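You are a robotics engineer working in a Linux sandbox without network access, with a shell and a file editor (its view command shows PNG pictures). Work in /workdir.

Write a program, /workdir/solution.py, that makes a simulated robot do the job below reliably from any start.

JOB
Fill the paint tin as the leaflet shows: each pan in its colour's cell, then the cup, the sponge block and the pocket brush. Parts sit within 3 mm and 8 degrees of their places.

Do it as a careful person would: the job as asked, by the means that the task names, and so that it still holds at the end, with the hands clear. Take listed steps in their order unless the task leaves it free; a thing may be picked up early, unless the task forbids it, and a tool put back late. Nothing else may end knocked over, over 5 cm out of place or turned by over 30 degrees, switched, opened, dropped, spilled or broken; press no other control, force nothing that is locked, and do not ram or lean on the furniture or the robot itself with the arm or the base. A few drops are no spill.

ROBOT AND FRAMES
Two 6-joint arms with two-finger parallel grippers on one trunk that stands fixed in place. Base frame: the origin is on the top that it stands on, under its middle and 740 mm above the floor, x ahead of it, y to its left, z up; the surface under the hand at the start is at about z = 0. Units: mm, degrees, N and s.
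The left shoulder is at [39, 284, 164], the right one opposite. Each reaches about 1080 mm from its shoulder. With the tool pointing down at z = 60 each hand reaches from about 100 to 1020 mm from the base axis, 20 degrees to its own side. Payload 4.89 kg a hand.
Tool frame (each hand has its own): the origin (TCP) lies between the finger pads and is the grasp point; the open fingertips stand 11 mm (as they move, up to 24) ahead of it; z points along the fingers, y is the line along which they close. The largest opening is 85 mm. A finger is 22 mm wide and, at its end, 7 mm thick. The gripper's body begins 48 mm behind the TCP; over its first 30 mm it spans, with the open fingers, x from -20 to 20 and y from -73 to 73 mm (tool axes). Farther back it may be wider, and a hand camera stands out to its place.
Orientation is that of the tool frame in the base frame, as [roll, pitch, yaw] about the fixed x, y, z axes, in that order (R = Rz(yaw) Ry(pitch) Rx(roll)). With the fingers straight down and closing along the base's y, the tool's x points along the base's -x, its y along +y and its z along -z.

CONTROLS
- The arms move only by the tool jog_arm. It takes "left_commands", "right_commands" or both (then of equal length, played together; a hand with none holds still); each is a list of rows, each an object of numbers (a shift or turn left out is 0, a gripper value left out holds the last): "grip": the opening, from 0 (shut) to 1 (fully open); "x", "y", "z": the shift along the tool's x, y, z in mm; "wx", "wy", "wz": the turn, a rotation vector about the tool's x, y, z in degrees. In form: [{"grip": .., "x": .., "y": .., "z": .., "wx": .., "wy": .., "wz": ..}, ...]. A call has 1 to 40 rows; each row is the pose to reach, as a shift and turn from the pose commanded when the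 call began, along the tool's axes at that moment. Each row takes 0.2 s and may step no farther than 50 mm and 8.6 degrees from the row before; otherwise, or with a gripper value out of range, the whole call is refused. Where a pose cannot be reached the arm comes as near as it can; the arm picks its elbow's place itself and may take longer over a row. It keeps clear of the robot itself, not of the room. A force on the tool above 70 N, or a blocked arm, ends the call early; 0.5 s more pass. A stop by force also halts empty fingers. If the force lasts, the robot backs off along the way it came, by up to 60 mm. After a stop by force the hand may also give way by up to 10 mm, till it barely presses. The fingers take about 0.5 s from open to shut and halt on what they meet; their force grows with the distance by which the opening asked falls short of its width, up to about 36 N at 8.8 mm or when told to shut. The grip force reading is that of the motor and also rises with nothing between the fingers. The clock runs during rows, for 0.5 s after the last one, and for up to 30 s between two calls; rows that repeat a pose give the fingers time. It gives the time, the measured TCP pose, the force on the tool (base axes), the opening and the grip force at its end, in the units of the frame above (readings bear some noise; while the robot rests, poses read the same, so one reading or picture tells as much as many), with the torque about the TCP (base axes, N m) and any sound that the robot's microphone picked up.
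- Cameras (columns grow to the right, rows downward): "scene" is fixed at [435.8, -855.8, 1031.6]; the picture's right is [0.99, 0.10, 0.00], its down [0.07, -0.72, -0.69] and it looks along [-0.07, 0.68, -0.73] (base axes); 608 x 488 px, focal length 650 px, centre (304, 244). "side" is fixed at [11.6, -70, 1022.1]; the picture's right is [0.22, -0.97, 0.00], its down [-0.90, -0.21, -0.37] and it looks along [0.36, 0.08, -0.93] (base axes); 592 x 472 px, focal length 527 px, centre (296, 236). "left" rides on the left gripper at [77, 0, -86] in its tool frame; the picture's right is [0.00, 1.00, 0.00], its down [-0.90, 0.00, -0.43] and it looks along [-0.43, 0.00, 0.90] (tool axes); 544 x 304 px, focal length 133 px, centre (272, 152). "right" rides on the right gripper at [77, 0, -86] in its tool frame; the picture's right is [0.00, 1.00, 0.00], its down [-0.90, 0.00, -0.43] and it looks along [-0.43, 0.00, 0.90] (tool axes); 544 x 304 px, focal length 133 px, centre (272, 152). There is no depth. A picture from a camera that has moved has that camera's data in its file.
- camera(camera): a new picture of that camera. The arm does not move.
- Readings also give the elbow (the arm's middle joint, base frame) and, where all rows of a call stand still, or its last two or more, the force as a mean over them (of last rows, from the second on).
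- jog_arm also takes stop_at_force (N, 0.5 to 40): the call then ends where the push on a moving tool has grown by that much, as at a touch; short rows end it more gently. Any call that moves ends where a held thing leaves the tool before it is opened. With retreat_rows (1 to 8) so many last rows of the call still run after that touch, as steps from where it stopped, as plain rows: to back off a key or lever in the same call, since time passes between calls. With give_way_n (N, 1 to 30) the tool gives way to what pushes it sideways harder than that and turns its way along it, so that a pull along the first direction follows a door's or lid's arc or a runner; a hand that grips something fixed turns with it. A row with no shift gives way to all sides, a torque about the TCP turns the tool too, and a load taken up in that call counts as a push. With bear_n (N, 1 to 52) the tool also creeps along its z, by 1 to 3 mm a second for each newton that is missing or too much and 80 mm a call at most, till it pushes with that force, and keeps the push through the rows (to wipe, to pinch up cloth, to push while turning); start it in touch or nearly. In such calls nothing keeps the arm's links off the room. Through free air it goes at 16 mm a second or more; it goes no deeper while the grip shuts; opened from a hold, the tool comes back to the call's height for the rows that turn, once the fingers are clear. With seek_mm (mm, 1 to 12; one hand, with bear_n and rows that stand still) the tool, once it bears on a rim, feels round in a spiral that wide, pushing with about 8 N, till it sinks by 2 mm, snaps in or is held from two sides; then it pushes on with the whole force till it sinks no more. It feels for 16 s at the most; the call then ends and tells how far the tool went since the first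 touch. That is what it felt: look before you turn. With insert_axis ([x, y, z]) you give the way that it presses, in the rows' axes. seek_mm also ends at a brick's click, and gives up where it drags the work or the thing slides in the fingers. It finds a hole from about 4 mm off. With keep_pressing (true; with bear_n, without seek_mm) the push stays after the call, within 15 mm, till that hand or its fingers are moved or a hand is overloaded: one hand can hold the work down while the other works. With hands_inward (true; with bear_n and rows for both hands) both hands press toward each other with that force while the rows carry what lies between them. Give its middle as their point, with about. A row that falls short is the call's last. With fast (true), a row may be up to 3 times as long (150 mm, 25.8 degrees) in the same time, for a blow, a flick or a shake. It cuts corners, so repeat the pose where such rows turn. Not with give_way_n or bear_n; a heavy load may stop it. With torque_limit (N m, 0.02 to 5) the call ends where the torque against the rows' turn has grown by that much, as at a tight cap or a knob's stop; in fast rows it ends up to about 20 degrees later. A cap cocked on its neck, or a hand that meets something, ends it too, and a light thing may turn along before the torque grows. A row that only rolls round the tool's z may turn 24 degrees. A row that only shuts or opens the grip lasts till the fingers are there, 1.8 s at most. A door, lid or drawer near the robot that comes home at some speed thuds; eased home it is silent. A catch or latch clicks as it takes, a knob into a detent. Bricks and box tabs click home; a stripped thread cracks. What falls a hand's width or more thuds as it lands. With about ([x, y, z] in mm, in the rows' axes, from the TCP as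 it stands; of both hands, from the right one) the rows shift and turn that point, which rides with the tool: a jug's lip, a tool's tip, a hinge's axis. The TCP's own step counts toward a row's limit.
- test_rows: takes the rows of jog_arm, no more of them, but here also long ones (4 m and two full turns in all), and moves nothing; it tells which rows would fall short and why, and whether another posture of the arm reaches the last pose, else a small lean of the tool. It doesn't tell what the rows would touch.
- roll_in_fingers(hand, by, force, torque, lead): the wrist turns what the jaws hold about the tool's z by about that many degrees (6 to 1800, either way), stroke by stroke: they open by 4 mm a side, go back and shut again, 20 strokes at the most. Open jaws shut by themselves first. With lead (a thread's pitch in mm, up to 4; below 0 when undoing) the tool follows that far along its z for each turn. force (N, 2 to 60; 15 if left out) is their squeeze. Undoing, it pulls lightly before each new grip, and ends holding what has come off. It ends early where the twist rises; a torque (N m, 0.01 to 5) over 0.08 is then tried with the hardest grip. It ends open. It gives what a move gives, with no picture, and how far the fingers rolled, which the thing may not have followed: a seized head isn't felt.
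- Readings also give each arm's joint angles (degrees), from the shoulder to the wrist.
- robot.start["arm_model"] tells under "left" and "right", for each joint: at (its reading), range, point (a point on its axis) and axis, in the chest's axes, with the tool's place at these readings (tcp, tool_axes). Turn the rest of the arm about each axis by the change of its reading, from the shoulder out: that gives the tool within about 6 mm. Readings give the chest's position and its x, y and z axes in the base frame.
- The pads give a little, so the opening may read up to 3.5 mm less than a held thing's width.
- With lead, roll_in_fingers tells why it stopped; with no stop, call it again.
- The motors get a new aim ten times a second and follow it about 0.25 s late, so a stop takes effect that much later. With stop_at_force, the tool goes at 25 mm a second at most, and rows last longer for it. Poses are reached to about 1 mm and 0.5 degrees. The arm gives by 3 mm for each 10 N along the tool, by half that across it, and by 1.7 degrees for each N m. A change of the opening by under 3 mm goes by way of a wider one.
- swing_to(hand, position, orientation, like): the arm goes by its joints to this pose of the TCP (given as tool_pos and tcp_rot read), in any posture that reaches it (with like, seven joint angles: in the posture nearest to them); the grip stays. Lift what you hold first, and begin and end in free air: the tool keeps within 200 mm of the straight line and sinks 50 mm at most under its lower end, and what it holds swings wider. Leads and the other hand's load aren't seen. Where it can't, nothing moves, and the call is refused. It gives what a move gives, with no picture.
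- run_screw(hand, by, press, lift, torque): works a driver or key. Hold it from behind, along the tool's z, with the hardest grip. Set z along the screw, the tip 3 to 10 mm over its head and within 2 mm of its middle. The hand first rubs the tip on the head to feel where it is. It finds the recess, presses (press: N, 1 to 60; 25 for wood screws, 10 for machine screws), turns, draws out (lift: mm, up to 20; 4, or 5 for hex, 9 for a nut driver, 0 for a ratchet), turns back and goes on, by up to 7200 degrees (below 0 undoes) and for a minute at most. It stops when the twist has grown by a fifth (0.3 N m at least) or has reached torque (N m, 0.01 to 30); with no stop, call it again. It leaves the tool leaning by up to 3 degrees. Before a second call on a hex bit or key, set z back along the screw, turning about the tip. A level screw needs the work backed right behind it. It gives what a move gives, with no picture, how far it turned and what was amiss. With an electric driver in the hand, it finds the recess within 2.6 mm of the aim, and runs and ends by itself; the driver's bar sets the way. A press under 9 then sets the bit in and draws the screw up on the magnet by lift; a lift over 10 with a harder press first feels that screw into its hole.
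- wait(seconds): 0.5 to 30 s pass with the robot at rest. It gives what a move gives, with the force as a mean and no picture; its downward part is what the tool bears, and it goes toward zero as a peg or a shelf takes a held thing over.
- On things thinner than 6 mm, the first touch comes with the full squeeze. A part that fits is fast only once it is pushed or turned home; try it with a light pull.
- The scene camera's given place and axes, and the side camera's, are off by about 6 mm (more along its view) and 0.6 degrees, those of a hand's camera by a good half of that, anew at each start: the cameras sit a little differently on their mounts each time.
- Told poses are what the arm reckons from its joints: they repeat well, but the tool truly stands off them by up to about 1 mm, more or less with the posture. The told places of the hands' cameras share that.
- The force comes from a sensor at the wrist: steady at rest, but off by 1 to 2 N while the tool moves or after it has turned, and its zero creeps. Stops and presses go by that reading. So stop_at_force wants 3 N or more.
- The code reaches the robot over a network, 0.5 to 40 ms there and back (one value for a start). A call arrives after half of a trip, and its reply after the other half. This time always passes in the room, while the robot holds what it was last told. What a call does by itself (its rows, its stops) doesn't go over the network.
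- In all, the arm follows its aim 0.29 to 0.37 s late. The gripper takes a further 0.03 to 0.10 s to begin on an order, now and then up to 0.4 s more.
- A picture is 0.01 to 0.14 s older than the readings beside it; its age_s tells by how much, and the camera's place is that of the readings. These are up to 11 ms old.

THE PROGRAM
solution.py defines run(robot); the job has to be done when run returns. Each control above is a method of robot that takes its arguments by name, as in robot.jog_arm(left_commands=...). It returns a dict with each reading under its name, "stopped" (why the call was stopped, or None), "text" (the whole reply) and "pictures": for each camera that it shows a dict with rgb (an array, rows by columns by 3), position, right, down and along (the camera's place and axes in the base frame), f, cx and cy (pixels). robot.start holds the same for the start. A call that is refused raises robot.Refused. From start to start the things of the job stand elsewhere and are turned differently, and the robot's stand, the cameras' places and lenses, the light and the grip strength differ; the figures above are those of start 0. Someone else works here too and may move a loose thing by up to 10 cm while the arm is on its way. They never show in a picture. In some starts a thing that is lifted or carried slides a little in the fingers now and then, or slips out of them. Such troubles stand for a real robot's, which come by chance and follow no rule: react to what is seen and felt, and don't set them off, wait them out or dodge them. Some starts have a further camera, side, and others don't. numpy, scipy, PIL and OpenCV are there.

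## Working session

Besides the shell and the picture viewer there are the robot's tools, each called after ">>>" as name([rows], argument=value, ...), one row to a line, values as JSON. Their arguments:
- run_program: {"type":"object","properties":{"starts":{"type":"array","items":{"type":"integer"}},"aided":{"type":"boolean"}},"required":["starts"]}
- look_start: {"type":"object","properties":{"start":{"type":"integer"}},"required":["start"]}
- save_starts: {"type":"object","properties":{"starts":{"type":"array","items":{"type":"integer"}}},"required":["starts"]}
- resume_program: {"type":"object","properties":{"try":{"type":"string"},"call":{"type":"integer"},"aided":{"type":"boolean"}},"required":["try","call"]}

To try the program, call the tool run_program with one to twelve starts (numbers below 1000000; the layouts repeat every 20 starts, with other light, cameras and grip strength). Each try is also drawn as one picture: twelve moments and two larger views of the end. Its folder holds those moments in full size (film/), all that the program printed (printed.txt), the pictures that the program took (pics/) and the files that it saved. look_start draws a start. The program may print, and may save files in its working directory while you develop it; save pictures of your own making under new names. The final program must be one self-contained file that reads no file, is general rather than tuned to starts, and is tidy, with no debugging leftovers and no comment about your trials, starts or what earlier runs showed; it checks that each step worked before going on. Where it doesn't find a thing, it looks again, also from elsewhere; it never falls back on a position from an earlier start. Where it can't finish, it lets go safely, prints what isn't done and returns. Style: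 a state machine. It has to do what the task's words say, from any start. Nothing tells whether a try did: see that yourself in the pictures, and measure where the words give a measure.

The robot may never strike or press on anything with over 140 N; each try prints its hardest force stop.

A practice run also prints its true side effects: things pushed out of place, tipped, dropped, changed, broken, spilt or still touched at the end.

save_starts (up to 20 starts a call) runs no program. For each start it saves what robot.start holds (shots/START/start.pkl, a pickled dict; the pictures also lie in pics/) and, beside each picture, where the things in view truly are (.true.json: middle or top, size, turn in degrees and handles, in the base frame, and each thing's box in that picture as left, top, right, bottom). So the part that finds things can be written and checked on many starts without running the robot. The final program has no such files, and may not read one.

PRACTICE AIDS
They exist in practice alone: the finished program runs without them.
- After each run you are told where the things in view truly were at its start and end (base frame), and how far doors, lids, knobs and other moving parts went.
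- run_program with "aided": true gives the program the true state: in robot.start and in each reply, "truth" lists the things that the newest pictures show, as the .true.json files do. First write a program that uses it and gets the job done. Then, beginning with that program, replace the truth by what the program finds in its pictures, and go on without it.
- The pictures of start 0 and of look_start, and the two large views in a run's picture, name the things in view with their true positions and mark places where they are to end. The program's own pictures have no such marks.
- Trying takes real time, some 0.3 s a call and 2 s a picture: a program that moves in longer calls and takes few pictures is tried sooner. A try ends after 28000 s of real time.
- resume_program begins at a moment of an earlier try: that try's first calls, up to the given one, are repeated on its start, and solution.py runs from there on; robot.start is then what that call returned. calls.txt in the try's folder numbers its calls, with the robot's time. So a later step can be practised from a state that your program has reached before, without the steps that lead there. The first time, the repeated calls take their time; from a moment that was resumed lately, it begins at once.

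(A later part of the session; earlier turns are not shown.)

```bash
cd /workdir && cat src/50_shapes.py src/60_room.py src/70_grips.py
```

```text
# ---------------------------------------------------------------------------------------------------------------------
# The parts' shapes. A part's z is up when it stands upright; the brush's z points to its red end.
# ---------------------------------------------------------------------------------------------------------------------

class Wire:
    """Points along a shape's edges. Each entry is an outline, the normals of the two faces that meet there, and
    whether the edge is a true one or only shows in the silhouette of a round side."""

    def __init__(self, entries):
        self.points, self.directions = joined([outline for outline, *_ in entries])
        self.normals = np.vstack([np.stack(np.broadcast_arrays(a, b, outline[0])[:2], 1)
                                  for outline, a, b, _ in entries])
        self.sharp = np.concatenate([np.full(len(outline[0]), sharp) for outline, *_, sharp in entries])

    def outline(self, view, pose):
        """The edges that a view shows, but for the inner one of a face that it sees edge on."""
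        facing = (self.normals * unit(pose.local(view.camera.p) - self.points)[:, None]).sum(2)
        least, most = facing.min(1), facing.max(1)
        shown = ((least < 0) & (most > 0)) | (self.sharp & (least > 0.15))
        return self.points[shown], self.directions[shown]


def box_edges(half, step, sharp=True):
    entries = []
    for (along, a, b), (i, j) in itertools.product(((X, Y, Z), (Y, Z, X), (Z, X, Y)), grid((-1, 1), (-1, 1))):
        ends = [(end * along + i * a + j * b) * half for end in (-1, 1)]
        entries.append((line_edge(*ends, step), i * a, j * b, sharp))
    return entries


def cylinder_edges(radius, half_length, step):
    entries = []
    for end in (-1, 1):
        ring = circle_edges(end * half_length * Z, radius, int(2 * np.pi * radius / step) + 1)
        entries.append((ring, end * Z, unit(ring[0] * (1, 1, 0)), True))
    for around in np.arange(0, 360, 15):
        before, spoke, after = turn(np.outer(around + np.array([-7.5, 0, 7.5]), Z)) @ X
        entries.append((line_edge(radius * spoke - half_length * Z, radius * spoke + half_length * Z, step),
                        before, after, False))
    return entries


class Kind:
    """A box, or a cylinder about its z."""

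    def __init__(self, name, size, round=False):
        self.name, self.half, self.round = name, np.array(size) / 2, round
        if round:
            self.skin = np.vstack([circle_edges(z, self.half[0], 16)[0]
                                   for z in along_line(-self.half * Z, self.half * Z, 11)])
        else:
            points = grid(*[np.linspace(-1, 1, 4)] * 3)
            self.skin = points[np.abs(points).max(1) == 1] * self.half

    def edges(self, step):
        return cylinder_edges(*self.half[1:], step) if self.round else box_edges(self.half, step)

    def extent(self, directions):
        """How far it reaches from its middle in these directions, given in its own frame."""
        reach = np.abs(directions) * self.half
        return np.linalg.norm(reach[..., :2], axis=-1) + reach[..., 2] if self.round else reach.sum(-1)


PAN = Kind("pan", (19, 30, 15))
SPONGE = Kind("sponge block", (34, 26, 18))
CUP = Kind("cup", (34, 34, 22), round=True)
BRUSH = Kind("brush", (11.5, 11.5, 120), round=True)

# The parts' places in the tin, in the leaflet's order. Of each step's three pans the middle one goes first: a cradle
# stands at its end, so the fingers need the room at its sides.
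PLACES = {name: Pose(CELLS[name] + PAN.half * Z, turn(90 * Z))
          for name in np.reshape(list(CELLS), (4, 3))[:, [1, 0, 2]].ravel().tolist()}
PLACES[CUP.name] = Pose(CUP_RING + CUP.half * Z)
PLACES[SPONGE.name] = Pose(SPONGE_FRAME + SPONGE.half * Z, turn(90 * Z))
PLACES[BRUSH.name] = Pose((0, np.mean(CRADLES), 27), turn(-90 * Z) @ turn(90 * Y))


@dataclass(eq=False)
class Part:
    look: "Look"
    pose: Pose
    colour: np.ndarray
    merit: float
    flat: bool = False  # lies level on the ground
    inspected: bool = False
    rim: float = 0.0  # how clearly a blank face shows the rim round the paint

    @property
    def kind(self):
        return self.look.kind

    @property
    def solid(self):
        return Solid(self.pose, self.kind.half, self.kind.round)

    @property
    def tilt(self):
        return angle(self.pose.R[:, 2], Z)

    @property
    def upright(self):
        return self.flat and self.tilt < 5

    @property
    def seen(self):
        """The pose of its look. A pan's bottom has the look of the white pan's top."""
        return self.pose @ self.seat

    @property
    def seat(self):
        return Pose(R=turn(180 * Y)) @ self.look.seat if self.look is BLANK and self.tilt > 90 else self.look.seat
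# ---------------------------------------------------------------------------------------------------------------------
# What stands on the table, and the ways between it
# ---------------------------------------------------------------------------------------------------------------------

AMPLE = 8.0  # a clearance that needs no more care


def ball_gap(a, b):
    return (np.linalg.norm(a[:, None, :3] - b[None, :, :3], axis=2) - a[:, None, 3] - b[None, :, 3]).min()


def within(points, xs, ys, margin=0):
    return (np.abs(points[..., :2] - (np.mean(xs), np.mean(ys))) < (np.ptp(xs) / 2 + margin,
                                                                     np.ptp(ys) / 2 + margin)).all(-1)


def placed_balls(pose, local):
    return np.column_stack([pose.world(local[:, :3]), local[:, 3]])


class Room:
    """All that is known about the table."""

    def __init__(self):
        self.tin = self.leaflet = None
        self.rests = []  # the blocks on which the brush lay
        self.loose = []  # the parts that aren't in their places yet
        self.placed = {}  # those that are, by name

    def follow_tin(self, view, hidden):
        """The tin has some play between its stops: takes its pose from a view, in which a solid hides some of it."""
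        solids = [hidden] + [part.solid for part in self.placed.values()]
        sighting = sight_tin(view.without([solid.corners() for solid in solids]), self.tin)
        if sighting:
            seen = sighting[0]
            self.tin = self.tin.nudged(np.r_[seen.p - self.tin.p, turn_of(seen.R @ self.tin.R.T)] * (1, 1, 0, 0, 0, 0.5))
            for name, part in self.placed.items():
                part.pose = self.tin @ PLACES[name]

    def in_tin(self, points, margin=0):
        return within(self.tin.local(points), TIN_X, TIN_Y, margin)

    def ground(self, points):
        """The height of the table, the mat or the tin's floor under these points."""
        return np.where(self.in_tin(points), FLOOR, MAT_TOP * within(self.tin.local(points), MAT_X, MAT_Y))

    def furniture(self):
        """The table, the robot's mast, the leaflet and the wall behind it."""
        solids = [block(Pose(), (-2000, 2000), (-2000, 2000), (-100, 0)),
                  block(Pose(), (-60, 60), (-60, 60), (0, 1100), round=True)]
        if self.leaflet:
            wall = self.leaflet.p[0] + 200
            solids += leaflet_solids(self.leaflet) + [block(Pose(), (wall, wall + 100), (-2000, 2000), (0, 2000))]
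        return solids

    def fixtures(self):
        return [block(self.tin, MAT_X, MAT_Y, (-10, MAT_TOP))] + tin_solids(self.tin) + self.rests if self.tin else []

    def solids(self, without=None):
        parts = self.loose + list(self.placed.values())
        return self.furniture() + self.fixtures() + [part.solid for part in parts if part is not without]


class Space:
    """The room that one arm has, with the other one at a given pose and, if so, one part left out."""

    def __init__(self, room, arm, without=None, other_at=None):
        self.arm = arm
        self.all, self.furniture = Obstacles(room.solids(without)), Obstacles(room.furniture())
        other = arm.rig.other(arm)
        pose = other_at or other.pose
        posture = other.posture(pose)
        self.other = placed_balls(pose, np.vstack([hand_shape(FULL_OPENING)[1], balls((0, 0, 0), 55)]))
        if posture:
            self.other = np.vstack([self.other, posture.wrist, posture.links, posture.stand])

    def fingers(self, pose, opening):
        return self.all.distance(pose.world(hand_shape(opening)[0]), AMPLE).min()

    def body(self, pose, opening):
        """The clearance of the arm and the hand behind the fingers, less an allowance for their rough model."""
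        posture = self.arm.posture(pose)
        if posture is None or abs(posture.twist) > TWIST_LIMIT:
            return -np.inf
        hand = placed_balls(pose, hand_shape(opening)[1])
        limbs = np.vstack([posture.wrist, posture.links[3:]])
        front = np.vstack([hand, posture.wrist, placed_balls(pose, balls((0, 0, 0), 45))])
        return min((self.all.distance(hand[:, :3], 60) - hand[:, 3]).min() - 2,
                   (self.furniture.distance(limbs[:, :3], 90) - limbs[:, 3]).min() - 15,
                   ball_gap(front, posture.stand) - 32, ball_gap(front, posture.links[:7]) - 25,
                   ball_gap(hand, posture.links[10:]) - 2,
                   ball_gap(np.vstack([front, limbs]), self.other) - 10, AMPLE)

    def clearance(self, pose, opening, load=None):
        """Of the whole arm; load is a held part's skin in the tool frame."""
        gap = min(self.body(pose, opening), self.fingers(pose, opening))
        return gap if load is None else min(gap, self.all.distance(pose.world(load), AMPLE).min())

    def ways(self, goal, opening, load=None):
        """Clear ways from where the arm is to the goal, the low and short ones first."""
        start = self.arm.aim
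        need = min(self.clearance(start, opening, load), self.clearance(goal, opening, load), AMPLE - 1) - 1

        def raised(pose, height):
            return pose.shifted(max(height - pose.p[2], 0) * Z)

        halfway = self.arm.between(start, goal, step=np.linalg.norm(goal.p - start.p) / 1.5 + 1, turn_step=360)[0]
        outward = unit((halfway.p - self.arm.base) * (1, 1, 0))
        detours = [None, -80 * X, 100 * outward, 100 * X, -160 * X, 220 * outward]
        low = min(start.p[2], goal.p[2])
        for detour, lift in itertools.product(detours, (0, 15, 40, 80, 140, 220, 300)):
            middle = [] if detour is None else [raised(halfway.shifted(detour), low + lift)]
            for way in ([raised(start, low + lift), *middle, raised(goal, low + lift), goal], [*middle, goal]):
                way = [p for p, before in zip(way, [start] + way) if max(before.gap(p)) > 1e-6] or [goal]
                if all(self.clearance(pose, opening, load) >= need for pose in self.arm.way(way, step=14)):
                    yield way

    def way_to(self, goal, opening=None, load=None):
        """A clear way that the robot can go while the fingers go to the opening; None if there is none."""
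        widest = self.arm.opening if opening is None else max(opening, self.arm.opening)
        return next(filter(self.arm.reaches, itertools.islice(self.ways(goal, widest, load), 12)), None)

    def travel(self, goal, opening=None, settle=0):
        way = self.way_to(goal, opening)
        if not way:
            raise Trouble(f"no clear way for the {self.arm.side} arm")
        self.arm.go(way, opening=opening, settle=settle)

    def viewpoints(self, eye, target, opening):
        """Clear poses that put the camera at eye with the target well in its picture, the easiest first."""
        poses = []
        for lean, yaw in itertools.product((0, 20, -20, 40), np.arange(0, 360, 30)):
            axes = turn(yaw * Z) @ self.arm.level @ turn(-lean * Y)
            ahead, aside, down = axes.T @ (target - eye) * (-1, 1, 1)
            if max(20 - 0.4 * down, -0.17 * down) < ahead < 0.62 * down and abs(aside) < 1.1 * down:
                pose = Pose(eye - axes @ CAMERA_IN_TOOL, axes)
                posture = self.arm.posture(pose)
                if posture:
                    poses.append((abs(posture.twist - self.arm.twist) + 8 * abs(lean), pose))
        for _, pose in sorted(poses, key=lambda entry: entry[0]):
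            if self.clearance(pose, opening) >= AMPLE - 1:
                yield pose


# ---------------------------------------------------------------------------------------------------------------------
# Grips
# ---------------------------------------------------------------------------------------------------------------------

HOVER = 46.0  # nothing on the mat or in the tin stands as high
STEEPEST = 56.0  # the tool's greatest lean at a grip
BRUSH_DEPTH = 4.0  # how far the fingertips reach past the brush's axis
MARGINS = (1.4, 0.3)  # the fingers' clearance: the usual one, and the least
PLAYS = (14, 9, 5)  # how much wider than a part they open to take it


@dataclass
class Plan:
    """One move of a part: straight to its place in the tin, or else to a free spot, the right way up."""
    arm: Arm
    grip: Pose  # the tool in the part's frame
    width: float
    taking: float  # the opening on the way down to the part
    leaving: float  # the opening that lets it go
    goal: Pose  # the part's pose at the end
    final: bool

    @property
    def depth(self):
        return self.grip.p @ self.grip.R[:, 2] + tip_reach(self.width)


def way_up(tool):
    """The most upward direction along the pads."""
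    return unit(Z - tool.R[2, 1] * tool.R[:, 1])


def hover(tool, opening, load=None):
    """The pose drawn back along the pads till the fingers and what they hold are above everything."""
    points = hand_shape(opening)[0] if load is None else np.vstack([hand_shape(opening)[0], load])
    up = way_up(tool)
    return tool.shifted(max(HOVER - tool.world(points)[:, 2].min(), 24) / up[2] * up)


def grip_axes(part):
    """The ways to hold a part from above: the tool's axes in its frame, and the width between the pads."""
    kind = part.kind
    closings = circle_edges(np.zeros(3), 1, 12)[0] if kind.round else [X, -X, Y, -Y]
    for closing in closings:
        for approach in turn(np.outer(np.arange(0, 360, 7.5), closing)) @ Z:
            if angle(part.pose.R @ approach, -Z) <= STEEPEST and abs(part.pose.R[2] @ closing) < 0.65:
                yield np.column_stack([np.cross(closing, approach), closing, approach]), 2 * kind.extent(closing)


def grip_pose(axes, width, depth):
    """The tool in a part's frame, with the fingertips that far past the part's middle."""
    return Pose((depth - tip_reach(width)) * axes[:, 2], axes)


def stroke_is_clear(space, tool, openings, margin):
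    """Whether the hand can come down to a pose, and open and shut there."""
    up = way_up(tool)
    poses = [tool.shifted(height * up) for height in (0, 5, 11, 18)] + [hover(tool, max(openings))]
    return (all(space.fingers(tool, opening) >= margin for opening in openings)
            and all(space.fingers(pose, max(openings)) >= margin for pose in poses[1:])
            and all(space.body(pose, max(openings)) >= margin for pose in poses[::2]))


def places(room, name):
    """The poses in which a part sits right in the tin. The brush is let go just over its cradles, since the rows of
    pans leave the fingers no room to open between them."""
    place = room.tin @ PLACES[name]
    if name == BRUSH.name:
        return [place.shifted((FLOOR + 2 * PAN.half[2] + 1.2 + BRUSH_DEPTH - place.p[2]) * Z)]
    return [place @ Pose(R=turn(yaw * Z)) for yaw in np.arange(0, 360, 30 if name == CUP.name else 180)]


def free_spots(room, rig, part):
    """Spots on the mat with room all round and in easy reach, the nearest to the part first."""
    points = room.tin.world(grid(np.arange(-25, 160, 15), np.arange(-315, 316, 15), (MAT_TOP + 12,)))
    others = [solid for solid in room.solids(part) if solid.corners()[:, 2].max() > MAT_TOP + 1]
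    roominess = Obstacles(others).distance(points, 25 + 2 * part.kind.half.max())
    cramped = sum(np.maximum(340 - np.linalg.norm((points - arm.base)[:, :2], axis=1), 0) for arm in rig.arms)
    order = np.argsort(np.linalg.norm(points - part.pose.p, axis=1) - 12 * roominess + 4 * cramped)
    chosen = []
    for point in points[order][roominess[order] > part.kind.half.max() + 10]:
        if all(np.linalg.norm(point - other) > 70 for other in chosen):
            chosen.append(point)
    return [point * (1, 1, 0) + MAT_TOP * Z for point in chosen[:5]]


def stances(kind, pose):
    """The axes, but for a turn about the vertical, in which to put down a part that lies in this pose: upright, or
    half way there, or else on the face on which it lies."""
    up = np.eye(3)[np.abs(pose.R[2]).argmax()] * np.sign(pose.R[2])
    same = turn(angle(up, Z) * (unit(np.cross(up, Z)) if up[2] == 0 else Y))
    if kind is BRUSH or up[2] > 0:
        return [same]
    return [np.eye(3), same] if up[2] == 0 else [turn(90 * Y), turn(-90 * Y), same]


def leads_on(spaces, kind, pose):
    """Whether a part that is put down in this pose needs no further roll, or an arm has room for the next one."""
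    rolls = stances(kind, pose)[:-1]
    for stance, sign, space in itertools.product(rolls, (1, -1), spaces):
        approach, closing = -unit(pose.R[2] + stance[2]), sign * unit(np.cross(pose.R[2], stance[2]))
        width = 2 * kind.extent(closing)
        grip = grip_pose(np.column_stack([np.cross(closing, approach), closing, approach]), width, -3)
        if stroke_is_clear(space, pose @ grip, (width, width + PLAYS[1]), MARGINS[0]):
            return True
    return not rolls


def on_spots(spots, kind, stance):
    return [Pose(spot + kind.extent(stance[2]) * Z, turn(yaw * Z) @ stance)
            for spot in spots for yaw in np.arange(0, 360, 30)]


def strain(arm, tool):
    """How awkward a pose is for an arm."""
    posture = arm.posture(tool)
    if posture is None or abs(posture.twist) > TWIST_LIMIT:
        return np.inf
    lean = angle(tool.R[:, 2], -Z)
    return (lean + lean ** 2 / 50 + 15 * abs(tool.R[2, 1]) + 0.04 * abs(posture.twist)
            + 0.02 * abs(tool.p[1] - arm.base[1]))


def plans(room, rig, part, name):
    """The moves that bring a part nearer to its place, the best first."""
    spaces = {arm: Space(room, arm, part, rig.other(arm).park) for arm in rig.arms}
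    spots = free_spots(room, rig, part)
    rounds = [(False, on_spots(spots, part.kind, stance), margin)
              for margin in MARGINS for stance in stances(part.kind, part.pose)]
    if name and (part.kind is BRUSH or part.upright):
        rounds = [(True, places(room, name), margin) for margin in MARGINS] + rounds
    for final, goals, margin in rounds:
        goals = [goal for goal in goals if leads_on(spaces.values(), part.kind, goal)]
        options = []
        for arm, (axes, width) in itertools.product(rig.arms, grip_axes(part) if goals else ()):
            lean = angle(goals[0].R @ axes[:, 2], -Z)
            if lean <= (8 if final else STEEPEST) and abs(goals[0].R[2] @ axes[:, 1]) < 0.1:
                cost = strain(arm, part.pose @ grip_pose(axes, width, 0)) + lean ** 2 / (6 if final else 40)
                options.append((cost + 4 * (part.kind is PAN and width < 25), arm, axes, width))
        found = []
        for cost, arm, axes, width in sorted(options, key=lambda option: option[0]) + [(np.inf, None, None, None)]:
            found.sort(key=lambda entry: entry[0])
            while found and found[0][0] <= cost:
                yield found.pop(0)[1]
            plan = cost < np.inf and plan_with(spaces[arm], part, axes, width, goals, final, margin)
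            if plan:
                found.append((cost + 4 * max(2 - plan.depth, 0) + (width + PLAYS[0] - plan.taking), plan))


def plan_with(space, part, axes, width, goals, final, margin):
    """The move, if there is one, with this arm and these axes of the tool: as deep a grip as there is room for."""
    leaving = width + (4 if final else 8)
    middle = grip_pose(axes, width, 0)
    if space.body(part.pose @ middle, width) < margin - 3:
        return None
    goals = sorted(goals, key=lambda goal: strain(space.arm, goal @ middle) + 0.2 * np.linalg.norm(goal.p - goals[0].p))
    goals = list(itertools.islice((goal for goal in goals if space.body(goal @ middle, leaving) >= margin), 4))
    depths = (BRUSH_DEPTH,) if part.kind is BRUSH else (4, 3, 2, 1, 0) + (-1.5, -3) * (not final)
    for depth, play in itertools.product(depths if goals else (), PLAYS):
        grip = grip_pose(axes, width, depth)
        if stroke_is_clear(space, part.pose @ grip, (width, width + play), margin):
            for goal in goals:
                if stroke_is_clear(space, goal @ grip, (width, leaving), margin):
                    return Plan(space.arm, grip, width, width + play, leaving, goal, final)
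    return None
```

```bash
cd /workdir && cat dev/log.py dev/drop.py an.py off.py util.py ed.py build.py
```

```text
import pickle, time, traceback
LOG, NOTES, JOB, STATE, CAP = [], [], [None], [""], [2200]
def _truth(job):
    return {t["name"]: t for t in job.rig.readings.get("truth") or []}
def _snap(job):
    part = job.part
    return dict(state=STATE[0], name=job.name, holding=job.holding, tin=job.room.tin and (job.room.tin.p, job.room.tin.R),
                leaflet=job.room.leaflet and (job.room.leaflet.p, job.room.leaflet.R), placed=list(job.room.placed),
                part=part and (LOOKS.index(part.look), part.pose.p, part.pose.R),
                grip=job.plan and (job.plan.grip.p, job.plan.grip.R, job.plan.width))
def _look(self):
    reply = self.rig.robot.camera(camera=self.side)
    pic = dict(reply["pictures"][self.side])
    LOG.append(dict(tag=STATE[0], cam=self.side, pic=pic, read={k: v for k, v in self.rig.readings.items() if k not in ("pictures", "truth", "arm_model")},
                    truth=reply.get("truth"), mount=(self.mount.p, self.mount.R), offset=self.offset.copy(), balance=self.balance.copy(), snap=_snap(JOB[0])))
    view = View(self, pic)
    view.index = len(LOG) - 1
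    return view
Arm.look = _look
def _fmt(v):
    if isinstance(v, (str, bool, type(None))): return str(v)
    return np.array2string(np.round(np.array(v, float), 2), separator=",").replace(" ", "")
LINES = []
def note(what, **values):
    job = JOB[0]
    if what == "check" and STATE[0] == "review": what = "recheck"
    extra = ""
    T = _truth(job)
    if T and job.part is not None and job.plan is not None and what in ("gripped", "lifted", "insert", "seek", "put down", "check"):
        at = job.arm.pose @ job.plan.grip.inverse() if what != "check" else job.room.tin @ PLACES[job.name]
        t = min(T.values(), key=lambda t: np.linalg.norm(at.p - t["centre"]))
        d = np.array(t["centre"]) - at.p
        extra = f" true {t['name'][:6]} d={_fmt((d @ job.arm.pose.R if what != 'check' else d).round(1))} tilt={t['tilt']}/{angle(at.R[:, 2], Z):.0f} yaw={t['yaw']}"
    LINES.append(f"  [{len(LOG) - 1}] {what} " + " ".join(f"{k}={_fmt(v)}" for k, v in values.items()) + extra)
    NOTES.append((what, len(LOG) - 1, job.name, values, extra))
def _wrap(state):
    inner = getattr(Job, state.name.lower())
    def outer(self):
        STATE[0] = state.name.lower()
        if self.rig.readings["time_s"] > CAP[0]:
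            raise SystemError("dev time cap")
        if state in (State.INSPECT, State.SEARCH_TIN, State.SEARCH_NEAR, State.SEARCH_TABLE, State.RECOVER, State.REVIEW, State.NUDGE):
            p = self.part
            LINES.append(f"{self.rig.readings['time_s']:.0f}s {state.name} {self.name} " + (f"look{LOOKS.index(p.look)} {_fmt(p.pose.p.round())} tilt{p.tilt:.0f} m{p.merit:.2f}" if p else ""))
        try:
            result = inner(self)
        except Exception as e:
            LINES.append(f"  !! {state.name}: {e}")
            raise
        if state is State.INSPECT and result is not State.CHOOSE:
            t = min(LOG[-1]["truth"] or [None], key=lambda t: t and np.linalg.norm(self.part.pose.p - t["centre"]))
            if t: LINES.append(f"  [{len(LOG) - 1}] inspected look{LOOKS.index(self.part.look)} m={self.part.merit:.2f} true {t['name'][:6]} d={_fmt((t['centre'] - self.part.pose.p).round(1))} tilt={t['tilt']}/{self.part.tilt:.0f}")
        if state is State.PICK and result is State.CARRY:
            pl, p = self.plan, self.part
            LINES.append(f"  plan {pl.arm.side} final={pl.final} w={pl.width} depth={pl.grip.p @ pl.grip.R[:, 2] + tip_reach(pl.width):.1f} lean={angle((p.pose @ pl.grip).R[:, 2], -Z):.0f} look{LOOKS.index(p.look)} flat={p.flat} tilt={p.tilt:.0f} m={p.merit:.2f}")
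        return result
    setattr(Job, state.name.lower(), outer)
for _s in State:
    if _s is not State.DONE: _wrap(_s)
def run(robot):
    t0 = time.process_time()
    JOB[0] = job = Job(robot)
    try:
        job.run()
    except Exception:
        print(traceback.format_exc()[-1500:])
    print(f"cpu {time.process_time() - t0:.0f} time {job.rig.readings['time_s']:.0f} pics {len(LOG)} tries {sum(job.tries.values())}")
    open("notes.txt", "w").write("\n".join(LINES) + "\n")
    pickle.dump(dict(log=LOG, notes=NOTES, tin=job.room.tin and (job.room.tin.p, job.room.tin.R), leaflet=job.room.leaflet and (job.room.leaflet.p, job.room.leaflet.R)), open("log.pkl", "wb"))
_carry = Job.carry
def _dropping_carry(self):
    if not hasattr(self, "dice"):
        self.dice = np.random.default_rng(int(abs(self.rig.robot.start["left_tool_pos"][0]) * 10 + self.room.tin.p[0] * 1000))
        self.to_drop = set(self.dice.choice(list(COLOURS), 3, replace=False).tolist()) | {str(self.dice.choice([CUP.name, SPONGE.name, BRUSH.name]))}
    if self.plan.final and self.name == BRUSH.name and not hasattr(self, "shoved"):
        self.shoved = True
        self.plan.goal = self.plan.goal @ Pose((0, 0, self.dice.choice([-7, -4, 4, 7])))
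    result = _carry(self)
    if self.plan.final and self.name in self.to_drop:
        self.to_drop.remove(self.name)
        at = self.room.tin.world((self.dice.uniform(-50, 50) if self.dice.random() < 0.7 else self.dice.uniform(75, 150), self.dice.uniform(-90, 90), 0))
        goal = Pose((*at[:2], self.arm.aim.p[2] + self.dice.uniform(0, 12)), turn(self.dice.uniform(-40, 40) * Z) @ self.arm.aim.R)
        way = self.space().way_to(goal, load=self.load())
        if way:
            self.arm.move(way)
            self.arm.grip(self.plan.width + 12)
            self.rig.readings = self.rig.robot.wait(seconds=1)
            v = self.look()
            T = LOG[-1]["truth"] or []
            t = [t for t in T if self.name.split()[0] in t["name"]]
            LINES.append(f"  DROP {self.name} at {_fmt(self.room.tin.local(at).round())} -> " + (f"{_fmt(self.room.tin.local(t[0]['centre']).round())} tilt={t[0]['tilt']} world {t[0]['centre']}" if t else "?"))
            self.check_hold()
    return result
Job.carry = _dropping_carry
"""prints the unusual lines of runs' notes"""
import sys,glob,re,numpy as np
for pat in sys.argv[1:]:
  for d in sorted(glob.glob(f'runs/{pat}*')):
    print('==',d[5:]); L=open(d+'/notes.txt').read().splitlines(); head=None
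    for l in L:
        odd=False
        if not l.startswith(' '):
            head=l; odd='INSPECT' not in l
            if odd: print(l[:120]); head=None
            continue
        m=re.search(r'd=\[([^\]]*)\] tilt=(\d+)/(\d+)',l)
        if m:
            dd=np.array([float(x) for x in m[1].split(',')]); odd=np.abs(dd).max()>2.2 or abs(int(m[2])-int(m[3]))>4
        h=re.search(r'height=(-?[\d.]+)',l)
        if h and abs(float(h[1]))>2: odd=True
        if '!!' in l or 'seek' in l or 'final=False' in l or 'seen=False' in l or 'side' in l or 'DROP' in l or 'stray' in l or 'peer' in l or 'ok=False' in l: odd=True
        m=re.search(r'hover merit=([\d.]+) gap=\[([\d.]+)',l)
        if m and (float(m[1])<0.55 or float(m[2])>1.6): odd=True
        m=re.search(r'\] check merit=(-?[\d.]+) gap=\[([\d.]+)',l)
        if m and (float(m[1])<0.5 or float(m[2])>1.6): odd=True
        if odd:
            if head: print(head); head=None
            print(l[:150])
"""offline helpers"""
import pickle, numpy as np, cv2, importlib, sys, time
import lib
from lib import *
lib.note=lambda *a,**k:None
from util import save, load, truth
class FakeRobot:
    class Refused(Exception): pass
    def __init__(s,start): s.start=start
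def rig_of(s): return Rig(FakeRobot(load(s%20)))
def mkview(rig,e):
    rig.readings=e['read']; return View(getattr(rig,e['cam']),e['pic'])
def draw(view,things,k=3,crop=None):
    im=cv2.resize(view.rgb.clip(0,255).astype(np.uint8),None,fx=k,fy=k,interpolation=cv2.INTER_CUBIC)
    for pts,col in things:
        for u in view.pixels(pts): 
            if np.abs(u).max()<2000: cv2.circle(im,tuple(np.round(((u+.5)*k-.5)*16).astype(int).tolist()),14,col,-1,cv2.LINE_AA,4)
    return im
import glob, os
RUNS={int(p.split('start')[1]):p for p in sorted(glob.glob('/workdir/runs/008_*')+glob.glob('/workdir/runs/009_*')+glob.glob('/workdir/runs/011_*'))}
def dataset(path):
    if isinstance(path,int): path=RUNS[path]
    s=int(path.split('start')[1]); D=pickle.load(open(path+'/log.pkl','rb')); rig=rig_of(s); room=Room()
    room.tin=Pose(*D['tin']); room.leaflet=Pose(*D['leaflet'])
    for e in D['log']:
        a=getattr(rig,e['cam']); a.mount=Pose(*e['mount']); a.offset=e['offset']; a.balance=e['balance']
    if path in RUNS.values():
        C=pickle.load(open('/workdir/cal.pkl','rb')); room.tin=Pose(*C[s])
        for a in rig.arms: c=C[s,a.side]; a.mount=Pose(c[0],c[1]); a.offset=c[2]; a.balance=c[3]; a.palette=c[4]
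    views=[]
    for i,e in enumerate(D['log']):
        v=mkview(rig,e); v.tag=e['tag']; v.truth={t['name']:t for t in e['truth'] or []}; v.index=i; v.read=e['read']; views.append(v)
    return rig,room,views
def montage(ims,n):
    ims=list(ims); ims+=[np.zeros_like(ims[0])]*(-len(ims)%n)
    return np.vstack([np.hstack(ims[i:i+n]) for i in range(0,len(ims),n)])
np.set_printoptions(suppress=True,linewidth=200)
def kind_of(n): return PAN if 'pan' in n else CUP if 'cup' in n else SPONGE if 'sponge' in n else BRUSH if 'brush' in n else None
def alltruth(views):
    T={}
    for v in views:
        for n,t in v.truth.items():
            if kind_of(n): T.setdefault(n,t)
    return T
def pose_err(kind,pose,t):
    """position error, tilt, yaw error (flat parts only)"""
    d=pose.p-t['centre']; up=np.abs(pose.R[2]); 
    tilt=np.degrees(np.arccos(up[2])); tt=min(t['tilt'],180-t['tilt'])
    yaw=np.degrees(np.arctan2(pose.R[1,0],pose.R[0,0]))
    dy=(yaw-t['yaw']+90)%180-90 if tt<45 and not kind.round else 0
    return d,tilt-tt,dy
def drawpart(v,kind,pose,wire=None,r=30,k=5,extra=()):
    u=v.pixels(pose.p); x,y=np.round(u).astype(int)
    im=draw(v,[(pose.world((wire or kind.fine).outline(v,pose)[0]),(255,0,255))]+list(extra),k=k)
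    im=cv2.copyMakeBorder(im,*[r*k]*4,cv2.BORDER_CONSTANT); x=np.clip(x,0,543); y=np.clip(y,0,303)
    return im[y*k:(y+2*r)*k,x*k:(x+2*r)*k].copy()
def jobdata(path,final_cal=True):
    """views of a job run, with .snap"""
    if not path.startswith('/'): path=sorted(glob.glob('/workdir/runs/'+path))[0]
    s=int(path.split('start')[1]); D=pickle.load(open(path+'/log.pkl','rb')); rig=rig_of(s); room=Room()
    room.tin=Pose(*D['tin']); room.leaflet=Pose(*D['leaflet'])
    for e in D['log']:
        a=getattr(rig,e['cam']); a.mount=Pose(*e['mount']); a.offset=e['offset']; a.balance=e['balance']
    views=[]
    for i,e in enumerate(D['log']):
        v=mkview(rig,e); v.tag=e['tag']; v.truth={t['name']:t for t in e['truth'] or []}; v.index=i; v.read=e['read']; v.snap=e['snap']; views.append(v)
    room.notes=D['notes']
    return rig,room,views
def snap_part(v):
    k,p,R=v.snap['part']; return Part(LOOKS[k],Pose(p,R),np.zeros(3),1.0)
def true_of(v,p): return min(v.truth.values(),key=lambda t:np.linalg.norm(p-t['centre']))
def crop(v,p,r,k):
    x,y=np.round(v.pixels(p)).astype(int); im=cv2.copyMakeBorder(v.rgb.clip(0,255).astype(np.uint8),*[r]*4,cv2.BORDER_CONSTANT); x=np.clip(x,0,543); y=np.clip(y,0,303)
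    return cv2.resize(im[y:y+2*r,x:x+2*r],None,fx=k,fy=k,interpolation=cv2.INTER_CUBIC)
def label(im,t):
    im=im.copy(); cv2.putText(im,t,(2,12),0,0.42,(255,0,255),1,cv2.LINE_AA); return im
import pickle, json, glob, numpy as np, cv2
def load(s): return pickle.load(open(f'/workdir/shots/{s}/start.pkl','rb'))
def truth(s):
    d={}
    for f in glob.glob(f'/workdir/shots/{s}/pics/*.true.json'):
        for t in json.load(open(f))['things']: d[t['name']]=t
    return d
def save(n,rgb,k=1,interp=cv2.INTER_CUBIC):
    if k!=1: rgb=cv2.resize(rgb,None,fx=k,fy=k,interpolation=interp)
    cv2.imwrite('/workdir/v/'+n+'.png',np.ascontiguousarray(rgb[...,::-1]))
def proj(p,P):
    d=np.asarray(P,float)-p['position']
    z=d@p['along']
    return np.stack([p['cx']+p['f']*(d@p['right'])/z, p['cy']+p['f']*(d@p['down'])/z],-1)
def ortho(p,x0,x1,y0,y1,z,res=1.0):
    xs=np.arange(x1,x0,-res); ys=np.arange(y1,y0,-res)
    X,Y=np.meshgrid(xs,ys,indexing='ij')
    uv=proj(p,np.stack([X,Y,np.full_like(X,z)],-1)).astype(np.float32)-0.5
    return cv2.remap(p['rgb'],uv[...,0],uv[...,1],cv2.INTER_CUBIC)
def sub(f,a,b,n=1):
    f='/workdir/'+f; s=open(f).read(); assert s.count(a)>=1,(f,a); open(f,'w').write(s.replace(a,b,n))
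def between(f,a,b,new):
    f='/workdir/'+f; s=open(f).read(); i=s.index(a); j=s.index(b,i+1) if b else len(s); open(f,'w').write(s[:i]+new+s[j:])
import sys,glob
def build(extra=(),upto='99'):
    return ''.join(open(f).read() for f in sorted(glob.glob('/workdir/src/[0-9]*.py')) if f.split('/')[-1][:2]<=upto)+''.join('\n\n'+open(f).read() for f in extra)
if __name__=='__main__':
    open('/workdir/solution.py','w').write(build(sys.argv[1:]).rstrip('\n')+'\n')
    open('/workdir/lib.py','w').write(build())
```

```bash
cd /workdir && cat src/00_head.py src/10_geometry.py src/20_arm.py
```

```text
"""Fill the paint tin: twelve pans into their colours' cells, then the cup, the sponge block and the brush.

Each hand camera is calibrated on the colour chart in the lid. The parts are found by fitting their shapes to the
hand cameras' pictures, and every grip and every way is checked against a model of what stands on the table.
The state machine (class Job) is at the end of the file. Units are mm, degrees and N.
"""
import collections
import copy
import enum
import functools
import itertools
from dataclasses import dataclass, replace

import cv2
import numpy as np
from scipy.optimize import linear_sum_assignment
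from scipy.spatial.transform import Rotation

# ---------------------------------------------------------------------------------------------------------------------
# Geometry
# ---------------------------------------------------------------------------------------------------------------------

X, Y, Z = np.eye(3)
DOWN = np.diag([-1.0, 1.0, -1.0])  # the tool's axes with the fingers down, closing along y


def unit(v):
    return v / (np.linalg.norm(v, axis=-1, keepdims=True) + 1e-12)


def turn(vector):
    """The matrix (or matrices) of a rotation vector."""
    return Rotation.from_rotvec(vector, degrees=True).as_matrix()


def turn_of(matrix):
    """The rotation vector of a matrix."""
    return Rotation.from_matrix(matrix).as_rotvec(degrees=True)


def angle(a, b):
    return np.degrees(np.arccos(np.clip(np.dot(unit(a), unit(b)), -1, 1)))


def grid(*axes):
    return np.array(list(itertools.product(*axes)), float)


class Pose:
    """A frame: its origin p and its axes, the columns of R."""

    def __init__(self, p=(0, 0, 0), R=np.eye(3)):
        self.p, self.R = np.array(p, float), np.array(R, float)

    def __matmul__(self, other):
        return Pose(self.world(other.p), self.R @ other.R)

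    def inverse(self):
        return Pose(-self.p @ self.R, self.R.T)

    def world(self, points):
        return np.asarray(points, float) @ self.R.T + self.p

    def local(self, points):
        return (np.asarray(points, float) - self.p) @ self.R

    def shifted(self, shift):
        return Pose(self.p + shift, self.R)

    def nudged(self, step):
        """Shifted by step[:3] and turned about its origin by step[3:], both in the outer axes."""
        return Pose(self.p + step[:3], turn(step[3:]) @ self.R)

    def gap(self, other):
        """The distance and the angle to another pose."""
        return np.linalg.norm(self.p - other.p), np.linalg.norm(turn_of(self.R.T @ other.R))


@dataclass
class Solid:
    """A box, or with round set a cylinder about its z."""
    pose: Pose
    half: np.ndarray
    round: bool = False

    def corners(self):
        return self.pose.world(grid((-1, 1), (-1, 1), (-1, 1)) * self.half)


def block(frame, xs, ys, zs, round=False):
    """The solid that spans these ranges of a frame."""
    low, high = np.array([xs, ys, zs], float).T
    return Solid(frame @ Pose((low + high) / 2), np.abs(high - low) / 2, round)


class Obstacles:
    """A set of solids, for the distance of points from them."""

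    def __init__(self, solids):
        self.R = np.array([s.pose.R for s in solids])
        self.p = np.array([s.pose.p for s in solids])
        self.half = np.array([s.half for s in solids])
        self.round = np.array([s.round for s in solids])

    def _distances(self, points, which):
        local = (points[None] - self.p[which, None]) @ self.R[which]
        out = np.abs(local) - self.half[which, None]
        round_ = self.round[which]
        if round_.any():
            out[round_, :, 0] = np.linalg.norm(local[round_, :, :2], axis=2) - self.half[which][round_, :1]
            out[round_, :, 1] = -1e3
        return np.linalg.norm(np.maximum(out, 0), axis=2) + np.minimum(out.max(2), 0)

    def distance(self, points, cap=1e3):
        """The signed distance of each point from the nearest solid, up to cap."""
        middle = points.mean(0)
        spread = np.linalg.norm(points - middle, axis=1).max()
        near = self._distances(middle[None], slice(None))[:, 0] < spread + cap
        return self._distances(points, near).min(0, initial=cap)


def along_line(a, b, step):
    """Points from a to b, at most step apart."""
    return np.linspace(a, b, int(np.ceil(np.linalg.norm(np.subtract(b, a)) / step)) + 1)


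def balls(points, radius):
    points = np.atleast_2d(points)
    return np.column_stack([points, np.full(len(points), radius)])


# ---------------------------------------------------------------------------------------------------------------------
# The robot
# ---------------------------------------------------------------------------------------------------------------------

FULL_OPENING = 85.0
PAD_HALF_WIDTH = 11.0
FINGER_THICKNESS = 7.2
TWIST_LIMIT = 166.0
CAMERA_IN_TOOL = np.array([77.0, 0.0, -86.0])


class Trouble(Exception):
    """A step didn't work; the state machine makes the hand safe and looks again."""


def tip_reach(opening):
    """How far the fingertips stand ahead of the TCP."""
    return np.interp(opening, (0, 12, 19, 30, 36, 43, 51, 68, 85), (24, 24.2, 24.1, 23.4, 23, 22, 20.8, 16.8, 11))


@functools.lru_cache(maxsize=None)
def _hand_shape(opening):
    tip, inner = tip_reach(opening), opening / 2
    across = np.linspace(-PAD_HALF_WIDTH, PAD_HALF_WIDTH, 9)
    finger = np.vstack([grid(across, inner + np.array([0, 3.6, 7.2]), (tip, tip - 4)),
                        grid(across[::2], inner + np.array([0, 6.5, 13.2]), tip - np.array([8, 12, 17, 23, 30, 37]))])
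    links = [balls(along_line((x, inner + 22, tip - 54), (x, 60, -72), 12), 12) for x in (-7, 7)]
    links += [balls(along_line((x, inner + 7, tip - 46), (x, 13, -80), 12), 9) for x in (-11, 11)]
    links = np.vstack(links)
    body = [balls(grid((0,), (0,), (-112, -140, -170, -200)), 43), balls(grid((0,), (-18, 18), (-72,)), 24),
            balls(grid((-38,), (-8, 8), (-90, -108)), 19), balls((86, 0, -98), 23), balls((58, 0, -112), 11)]
    return np.vstack([finger, finger * (1, -1, 1)]), np.vstack([links, links * (1, -1, 1, 1)] + body)


def hand_shape(opening):
    """In the tool frame: points on the fingers, and balls (x, y, z, radius) for the rest of the hand."""
    return _hand_shape(round(float(opening) * 2) / 2)


def hand_outline(opening):
    """The convex pieces of the hand that its own camera sees, each as points in the tool frame."""
    tip, inner = tip_reach(opening), opening / 2
    pieces = [grid((-11, 11), (inner, inner + 7.2), (tip, tip - 40)),
              grid((-9, 9), (inner + 7, inner + 13.5), (tip - 7, tip - 42)),
              np.vstack([grid((-19.5, 19.5), (inner, inner + 34), (tip - 39, tip - 50)),
                         grid((-19.5, 19.5), (5, 73), (-75,))])]
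    return pieces + [p * (1, -1, 1) for p in pieces] + [grid((-20, 20), (-45, 45), (-46, -75))]


@dataclass
class Posture:
    twist: float        # of the last joint
    inward: np.ndarray  # the tool's x at no twist
    wrist: np.ndarray   # balls
    links: np.ndarray   # balls: upper arm and forearm
    stand: np.ndarray   # balls: foot and shoulder


class Arm:
    """One arm with its hand and camera. Poses are the told ones plus the offset that the calibration found."""

    def __init__(self, rig, side):
        self.rig, self.side = rig, side
        self.sign = 1 if side == "left" else -1
        model = rig.robot.start["arm_model"][side]
        point, lateral = np.array(model["point"]), np.array(model["axis"][1])
        tool_axis = np.array(model["tool_axes"][2])

        def across(v, axis):
            return np.linalg.norm(v - (v @ axis) * axis)

        self.base = point[0] + rig.readings["chest position"]
        self.shoulder_out, self.wrist_out = (point[[1, 5]] - point[0]) @ lateral
        self.upper, self.fore = across(point[3] - point[1], lateral), across(point[4] - point[3], lateral)
        self.wrist_length = across(point[6] - point[5], tool_axis)
        self.tool_length = (model["tcp"] - point[5]) @ tool_axis
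        self.offset = np.zeros(3)
        self.mount = Pose()  # the camera's true frame in its told frame
        self.balance = np.ones(3, np.float32)  # the colour of white in its pictures
        self.aim = self.pose  # the pose last commanded

    def reading(self, name):
        return self.rig.readings[f"{self.side}_{name}"]

    @property
    def pose(self):
        return Pose(self.reading("tool_pos") + self.offset,
                    Rotation.from_euler("xyz", self.reading("tcp_rot"), degrees=True).as_matrix())

    @property
    def opening(self):
        return self.reading("opening")

    @property
    def force(self):
        return np.array(self.reading("ft_force"))

    @property
    def twist(self):
        posture = self.posture(self.aim)
        return posture.twist if posture else 0.0

    @property
    def level(self):
        """The tool's axes as they are, but with the fingers straight down."""
        y = self.aim.R[:, 1]
        return turn(np.degrees(np.arctan2(-y[0], y[1])) * Z) @ DOWN

    @property
    def park(self):
        """A pose high over its own side, from which it is out of the other arm's way."""
        return Pose((self.base[0] + 440, self.base[1] + self.wrist_out - 30 + self.sign * 20, 400), DOWN)

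    def recalibrate(self, mount, offset):
        self.aim = self.aim.shifted(offset - self.offset)
        self.mount, self.offset = mount, offset

    def _plane(self, position, tool_axis):
        """The wrist point, and the forward and lateral directions of the arm's plane."""
        wrist = position - self.tool_length * tool_axis
        out = wrist - self.base
        heading = np.arctan2(out[1], out[0]) - np.arcsin(np.clip(self.wrist_out / np.hypot(*out[:2]), -1, 1))
        cos, sin = np.cos(heading), np.sin(heading)
        return wrist, np.array([cos, sin, 0]), np.array([-sin, cos, 0])

    def posture(self, pose):
        """How the arm stands with the tool at this pose; None where it is out of reach."""
        tool_axis = pose.R[:, 2]
        wrist, forward, lateral = self._plane(pose.p, tool_axis)
        inward = np.cross(lateral, tool_axis)
        if np.linalg.norm(inward) < 0.45:
            return None
        inward = unit(inward)
        knuckle = wrist + self.wrist_length * inward
        out, up = (knuckle - self.base) @ forward, knuckle[2] - self.base[2]
        span = np.hypot(out, up)
        if out < 30 or not 140 < span < self.upper + self.fore - 6:
            return None
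        lift = np.arctan2(up, out) + np.arccos((self.upper ** 2 + span ** 2 - self.fore ** 2) / (2 * self.upper * span))
        elbow = self.base + self.upper * (np.cos(lift) * forward + np.sin(lift) * Z)
        forearm_end, aside = knuckle - self.wrist_out * lateral, self.shoulder_out * lateral
        x = pose.R[:, 0]
        return Posture(
            np.degrees(np.arctan2(np.cross(inward, x) @ tool_axis, inward @ x)), inward,
            balls(np.vstack([np.linspace(wrist - 15 * tool_axis, knuckle + 15 * inward, 4),
                             np.linspace(knuckle, forearm_end - 0.1 * aside, 4)]), 48),
            np.vstack([balls(np.linspace(self.base + aside, elbow + aside, 10), 52),
                       balls(np.linspace(elbow, forearm_end, 10), 46)]),
            balls(np.vstack([np.linspace(self.base * (1, 1, 0), self.base + 15 * Z, 5),
                             np.linspace(self.base, self.base + 1.1 * aside, 4)]), 62))

    def twisted(self, position, tool_axis, twist):
        """The pose with this place and direction of the tool, and this twist of the last joint."""
        inward = unit(np.cross(self._plane(position, tool_axis)[2], tool_axis))
        x = turn(twist * tool_axis) @ inward
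        return Pose(position, np.column_stack([x, np.cross(tool_axis, x), tool_axis]))

    def between(self, start, goal, step=42.0, turn_step=7.5):
        """Poses on the straight way from start to goal, turning so that the last joint stays in its range."""
        a, b = self.posture(start), self.posture(goal)
        if a is None or b is None:
            return [start.nudged(t * np.r_[goal.p - start.p, turn_of(goal.R @ start.R.T)])
                    for t in np.linspace(0, 1, int(max(start.gap(goal) / np.array([step, turn_step]))) + 2)[1:]]
        count = int(np.linalg.norm(goal.p - start.p) / step) + 1
        while True:
            way = [self.twisted(start.p + t * (goal.p - start.p), unit((1 - t) * start.R[:, 2] + t * goal.R[:, 2]),
                                a.twist + t * (b.twist - a.twist)) for t in np.arange(1, count) / count] + [goal]
            widest = max(p.gap(q)[1] for p, q in zip([start] + way, way))
            if widest <= turn_step or count > 200:
                return way
            count = max(count + 1, int(count * widest / turn_step))

    def _rows(self, poses):
        rows, before = [], np.zeros(3)
        for pose in poses:
            turned = turn_of(self.aim.R.T @ pose.R)
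            before = min(turned, turned - 360 * unit(turned), key=lambda w: np.linalg.norm(w - before))
            rows.append(dict(zip(("x", "y", "z", "wx", "wy", "wz"), np.r_[self.aim.local(pose.p), before].tolist())))
        return rows

    def way(self, goals, step=42.0, start=None):
        poses = [start or self.aim]
        for goal in goals:
            poses += self.between(poses[-1], goal, step)
        return poses[1:]

    def reaches(self, goals):
        """Asks the robot whether it can go through these poses."""
        poses = self.way(goals)
        stride = int(np.ceil(len(poses) / 40))
        poses = poses[::-stride][::-1]
        try:
            reply = self.rig.robot.test_rows(**{f"{self.side}_commands": self._rows(poses)})
        except self.rig.robot.Refused:
            return False
        return "fall short" not in reply["text"]

    def move(self, goals, opening=None, step=42.0, settle=0, touch=None):
        """Goes through the poses. Returns why it stopped early, or None."""
        poses = self.way(goals, step)
        poses += poses[-1:] * settle
        while poses:
            count = 1
            while count < min(len(poses), 40) and self.aim.gap(poses[count])[1] < 160:
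                count += 1
            rows = self._rows(poses[:count])
            if opening is not None:
                rows = [dict(row, grip=float(np.clip(opening / FULL_OPENING, 0, 1))) for row in rows]
            options = {"stop_at_force": touch} if touch else {}
            self.rig.readings = self.rig.robot.jog_arm(**{f"{self.side}_commands": rows}, **options)
            stopped = self.rig.readings["stopped"]
            distance, turned = self.pose.gap(poses[count - 1])
            if stopped or distance > 4 or turned > 2.5:
                self.aim = self.pose
                return stopped or "the arm fell short"
            self.aim, poses = poses[count - 1], poses[count:]
            if not touch:
                self.aim = self.aim.nudged(0.25 * np.r_[self.pose.p - self.aim.p, turn_of(self.pose.R @ self.aim.R.T)])
        return None

    def go(self, goals, **options):
        """As move, where a stop isn't expected."""
        stopped = self.move(goals, **options)
        if stopped:
            raise Trouble(f"the {self.side} arm stopped: {stopped}")

    def grip(self, opening):
        rows = [{"grip": float(np.clip(opening / FULL_OPENING, 0, 1))}] * 2
        self.rig.readings = self.rig.robot.jog_arm(**{f"{self.side}_commands": rows})

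    def feel_in(self):
        """Feels round for the opening on whose rim the held thing stands, and presses it in."""
        self.rig.readings = self.rig.robot.jog_arm(**{f"{self.side}_commands": [{"z": 0.0}] * 2}, bear_n=8, seek_mm=4,
                                                   insert_axis=(-self.aim.R[2]).tolist())
        self.aim = self.pose

    def look(self):
        return View(self, self.rig.robot.camera(camera=self.side)["pictures"][self.side])


class Rig:
    """The robot, its newest readings and its arms."""

    def __init__(self, robot):
        self.robot, self.readings = robot, robot.start
        self.left, self.right = Arm(self, "left"), Arm(self, "right")
        self.arms = (self.left, self.right)

    def other(self, arm):
        return self.right if arm is self.left else self.left
```

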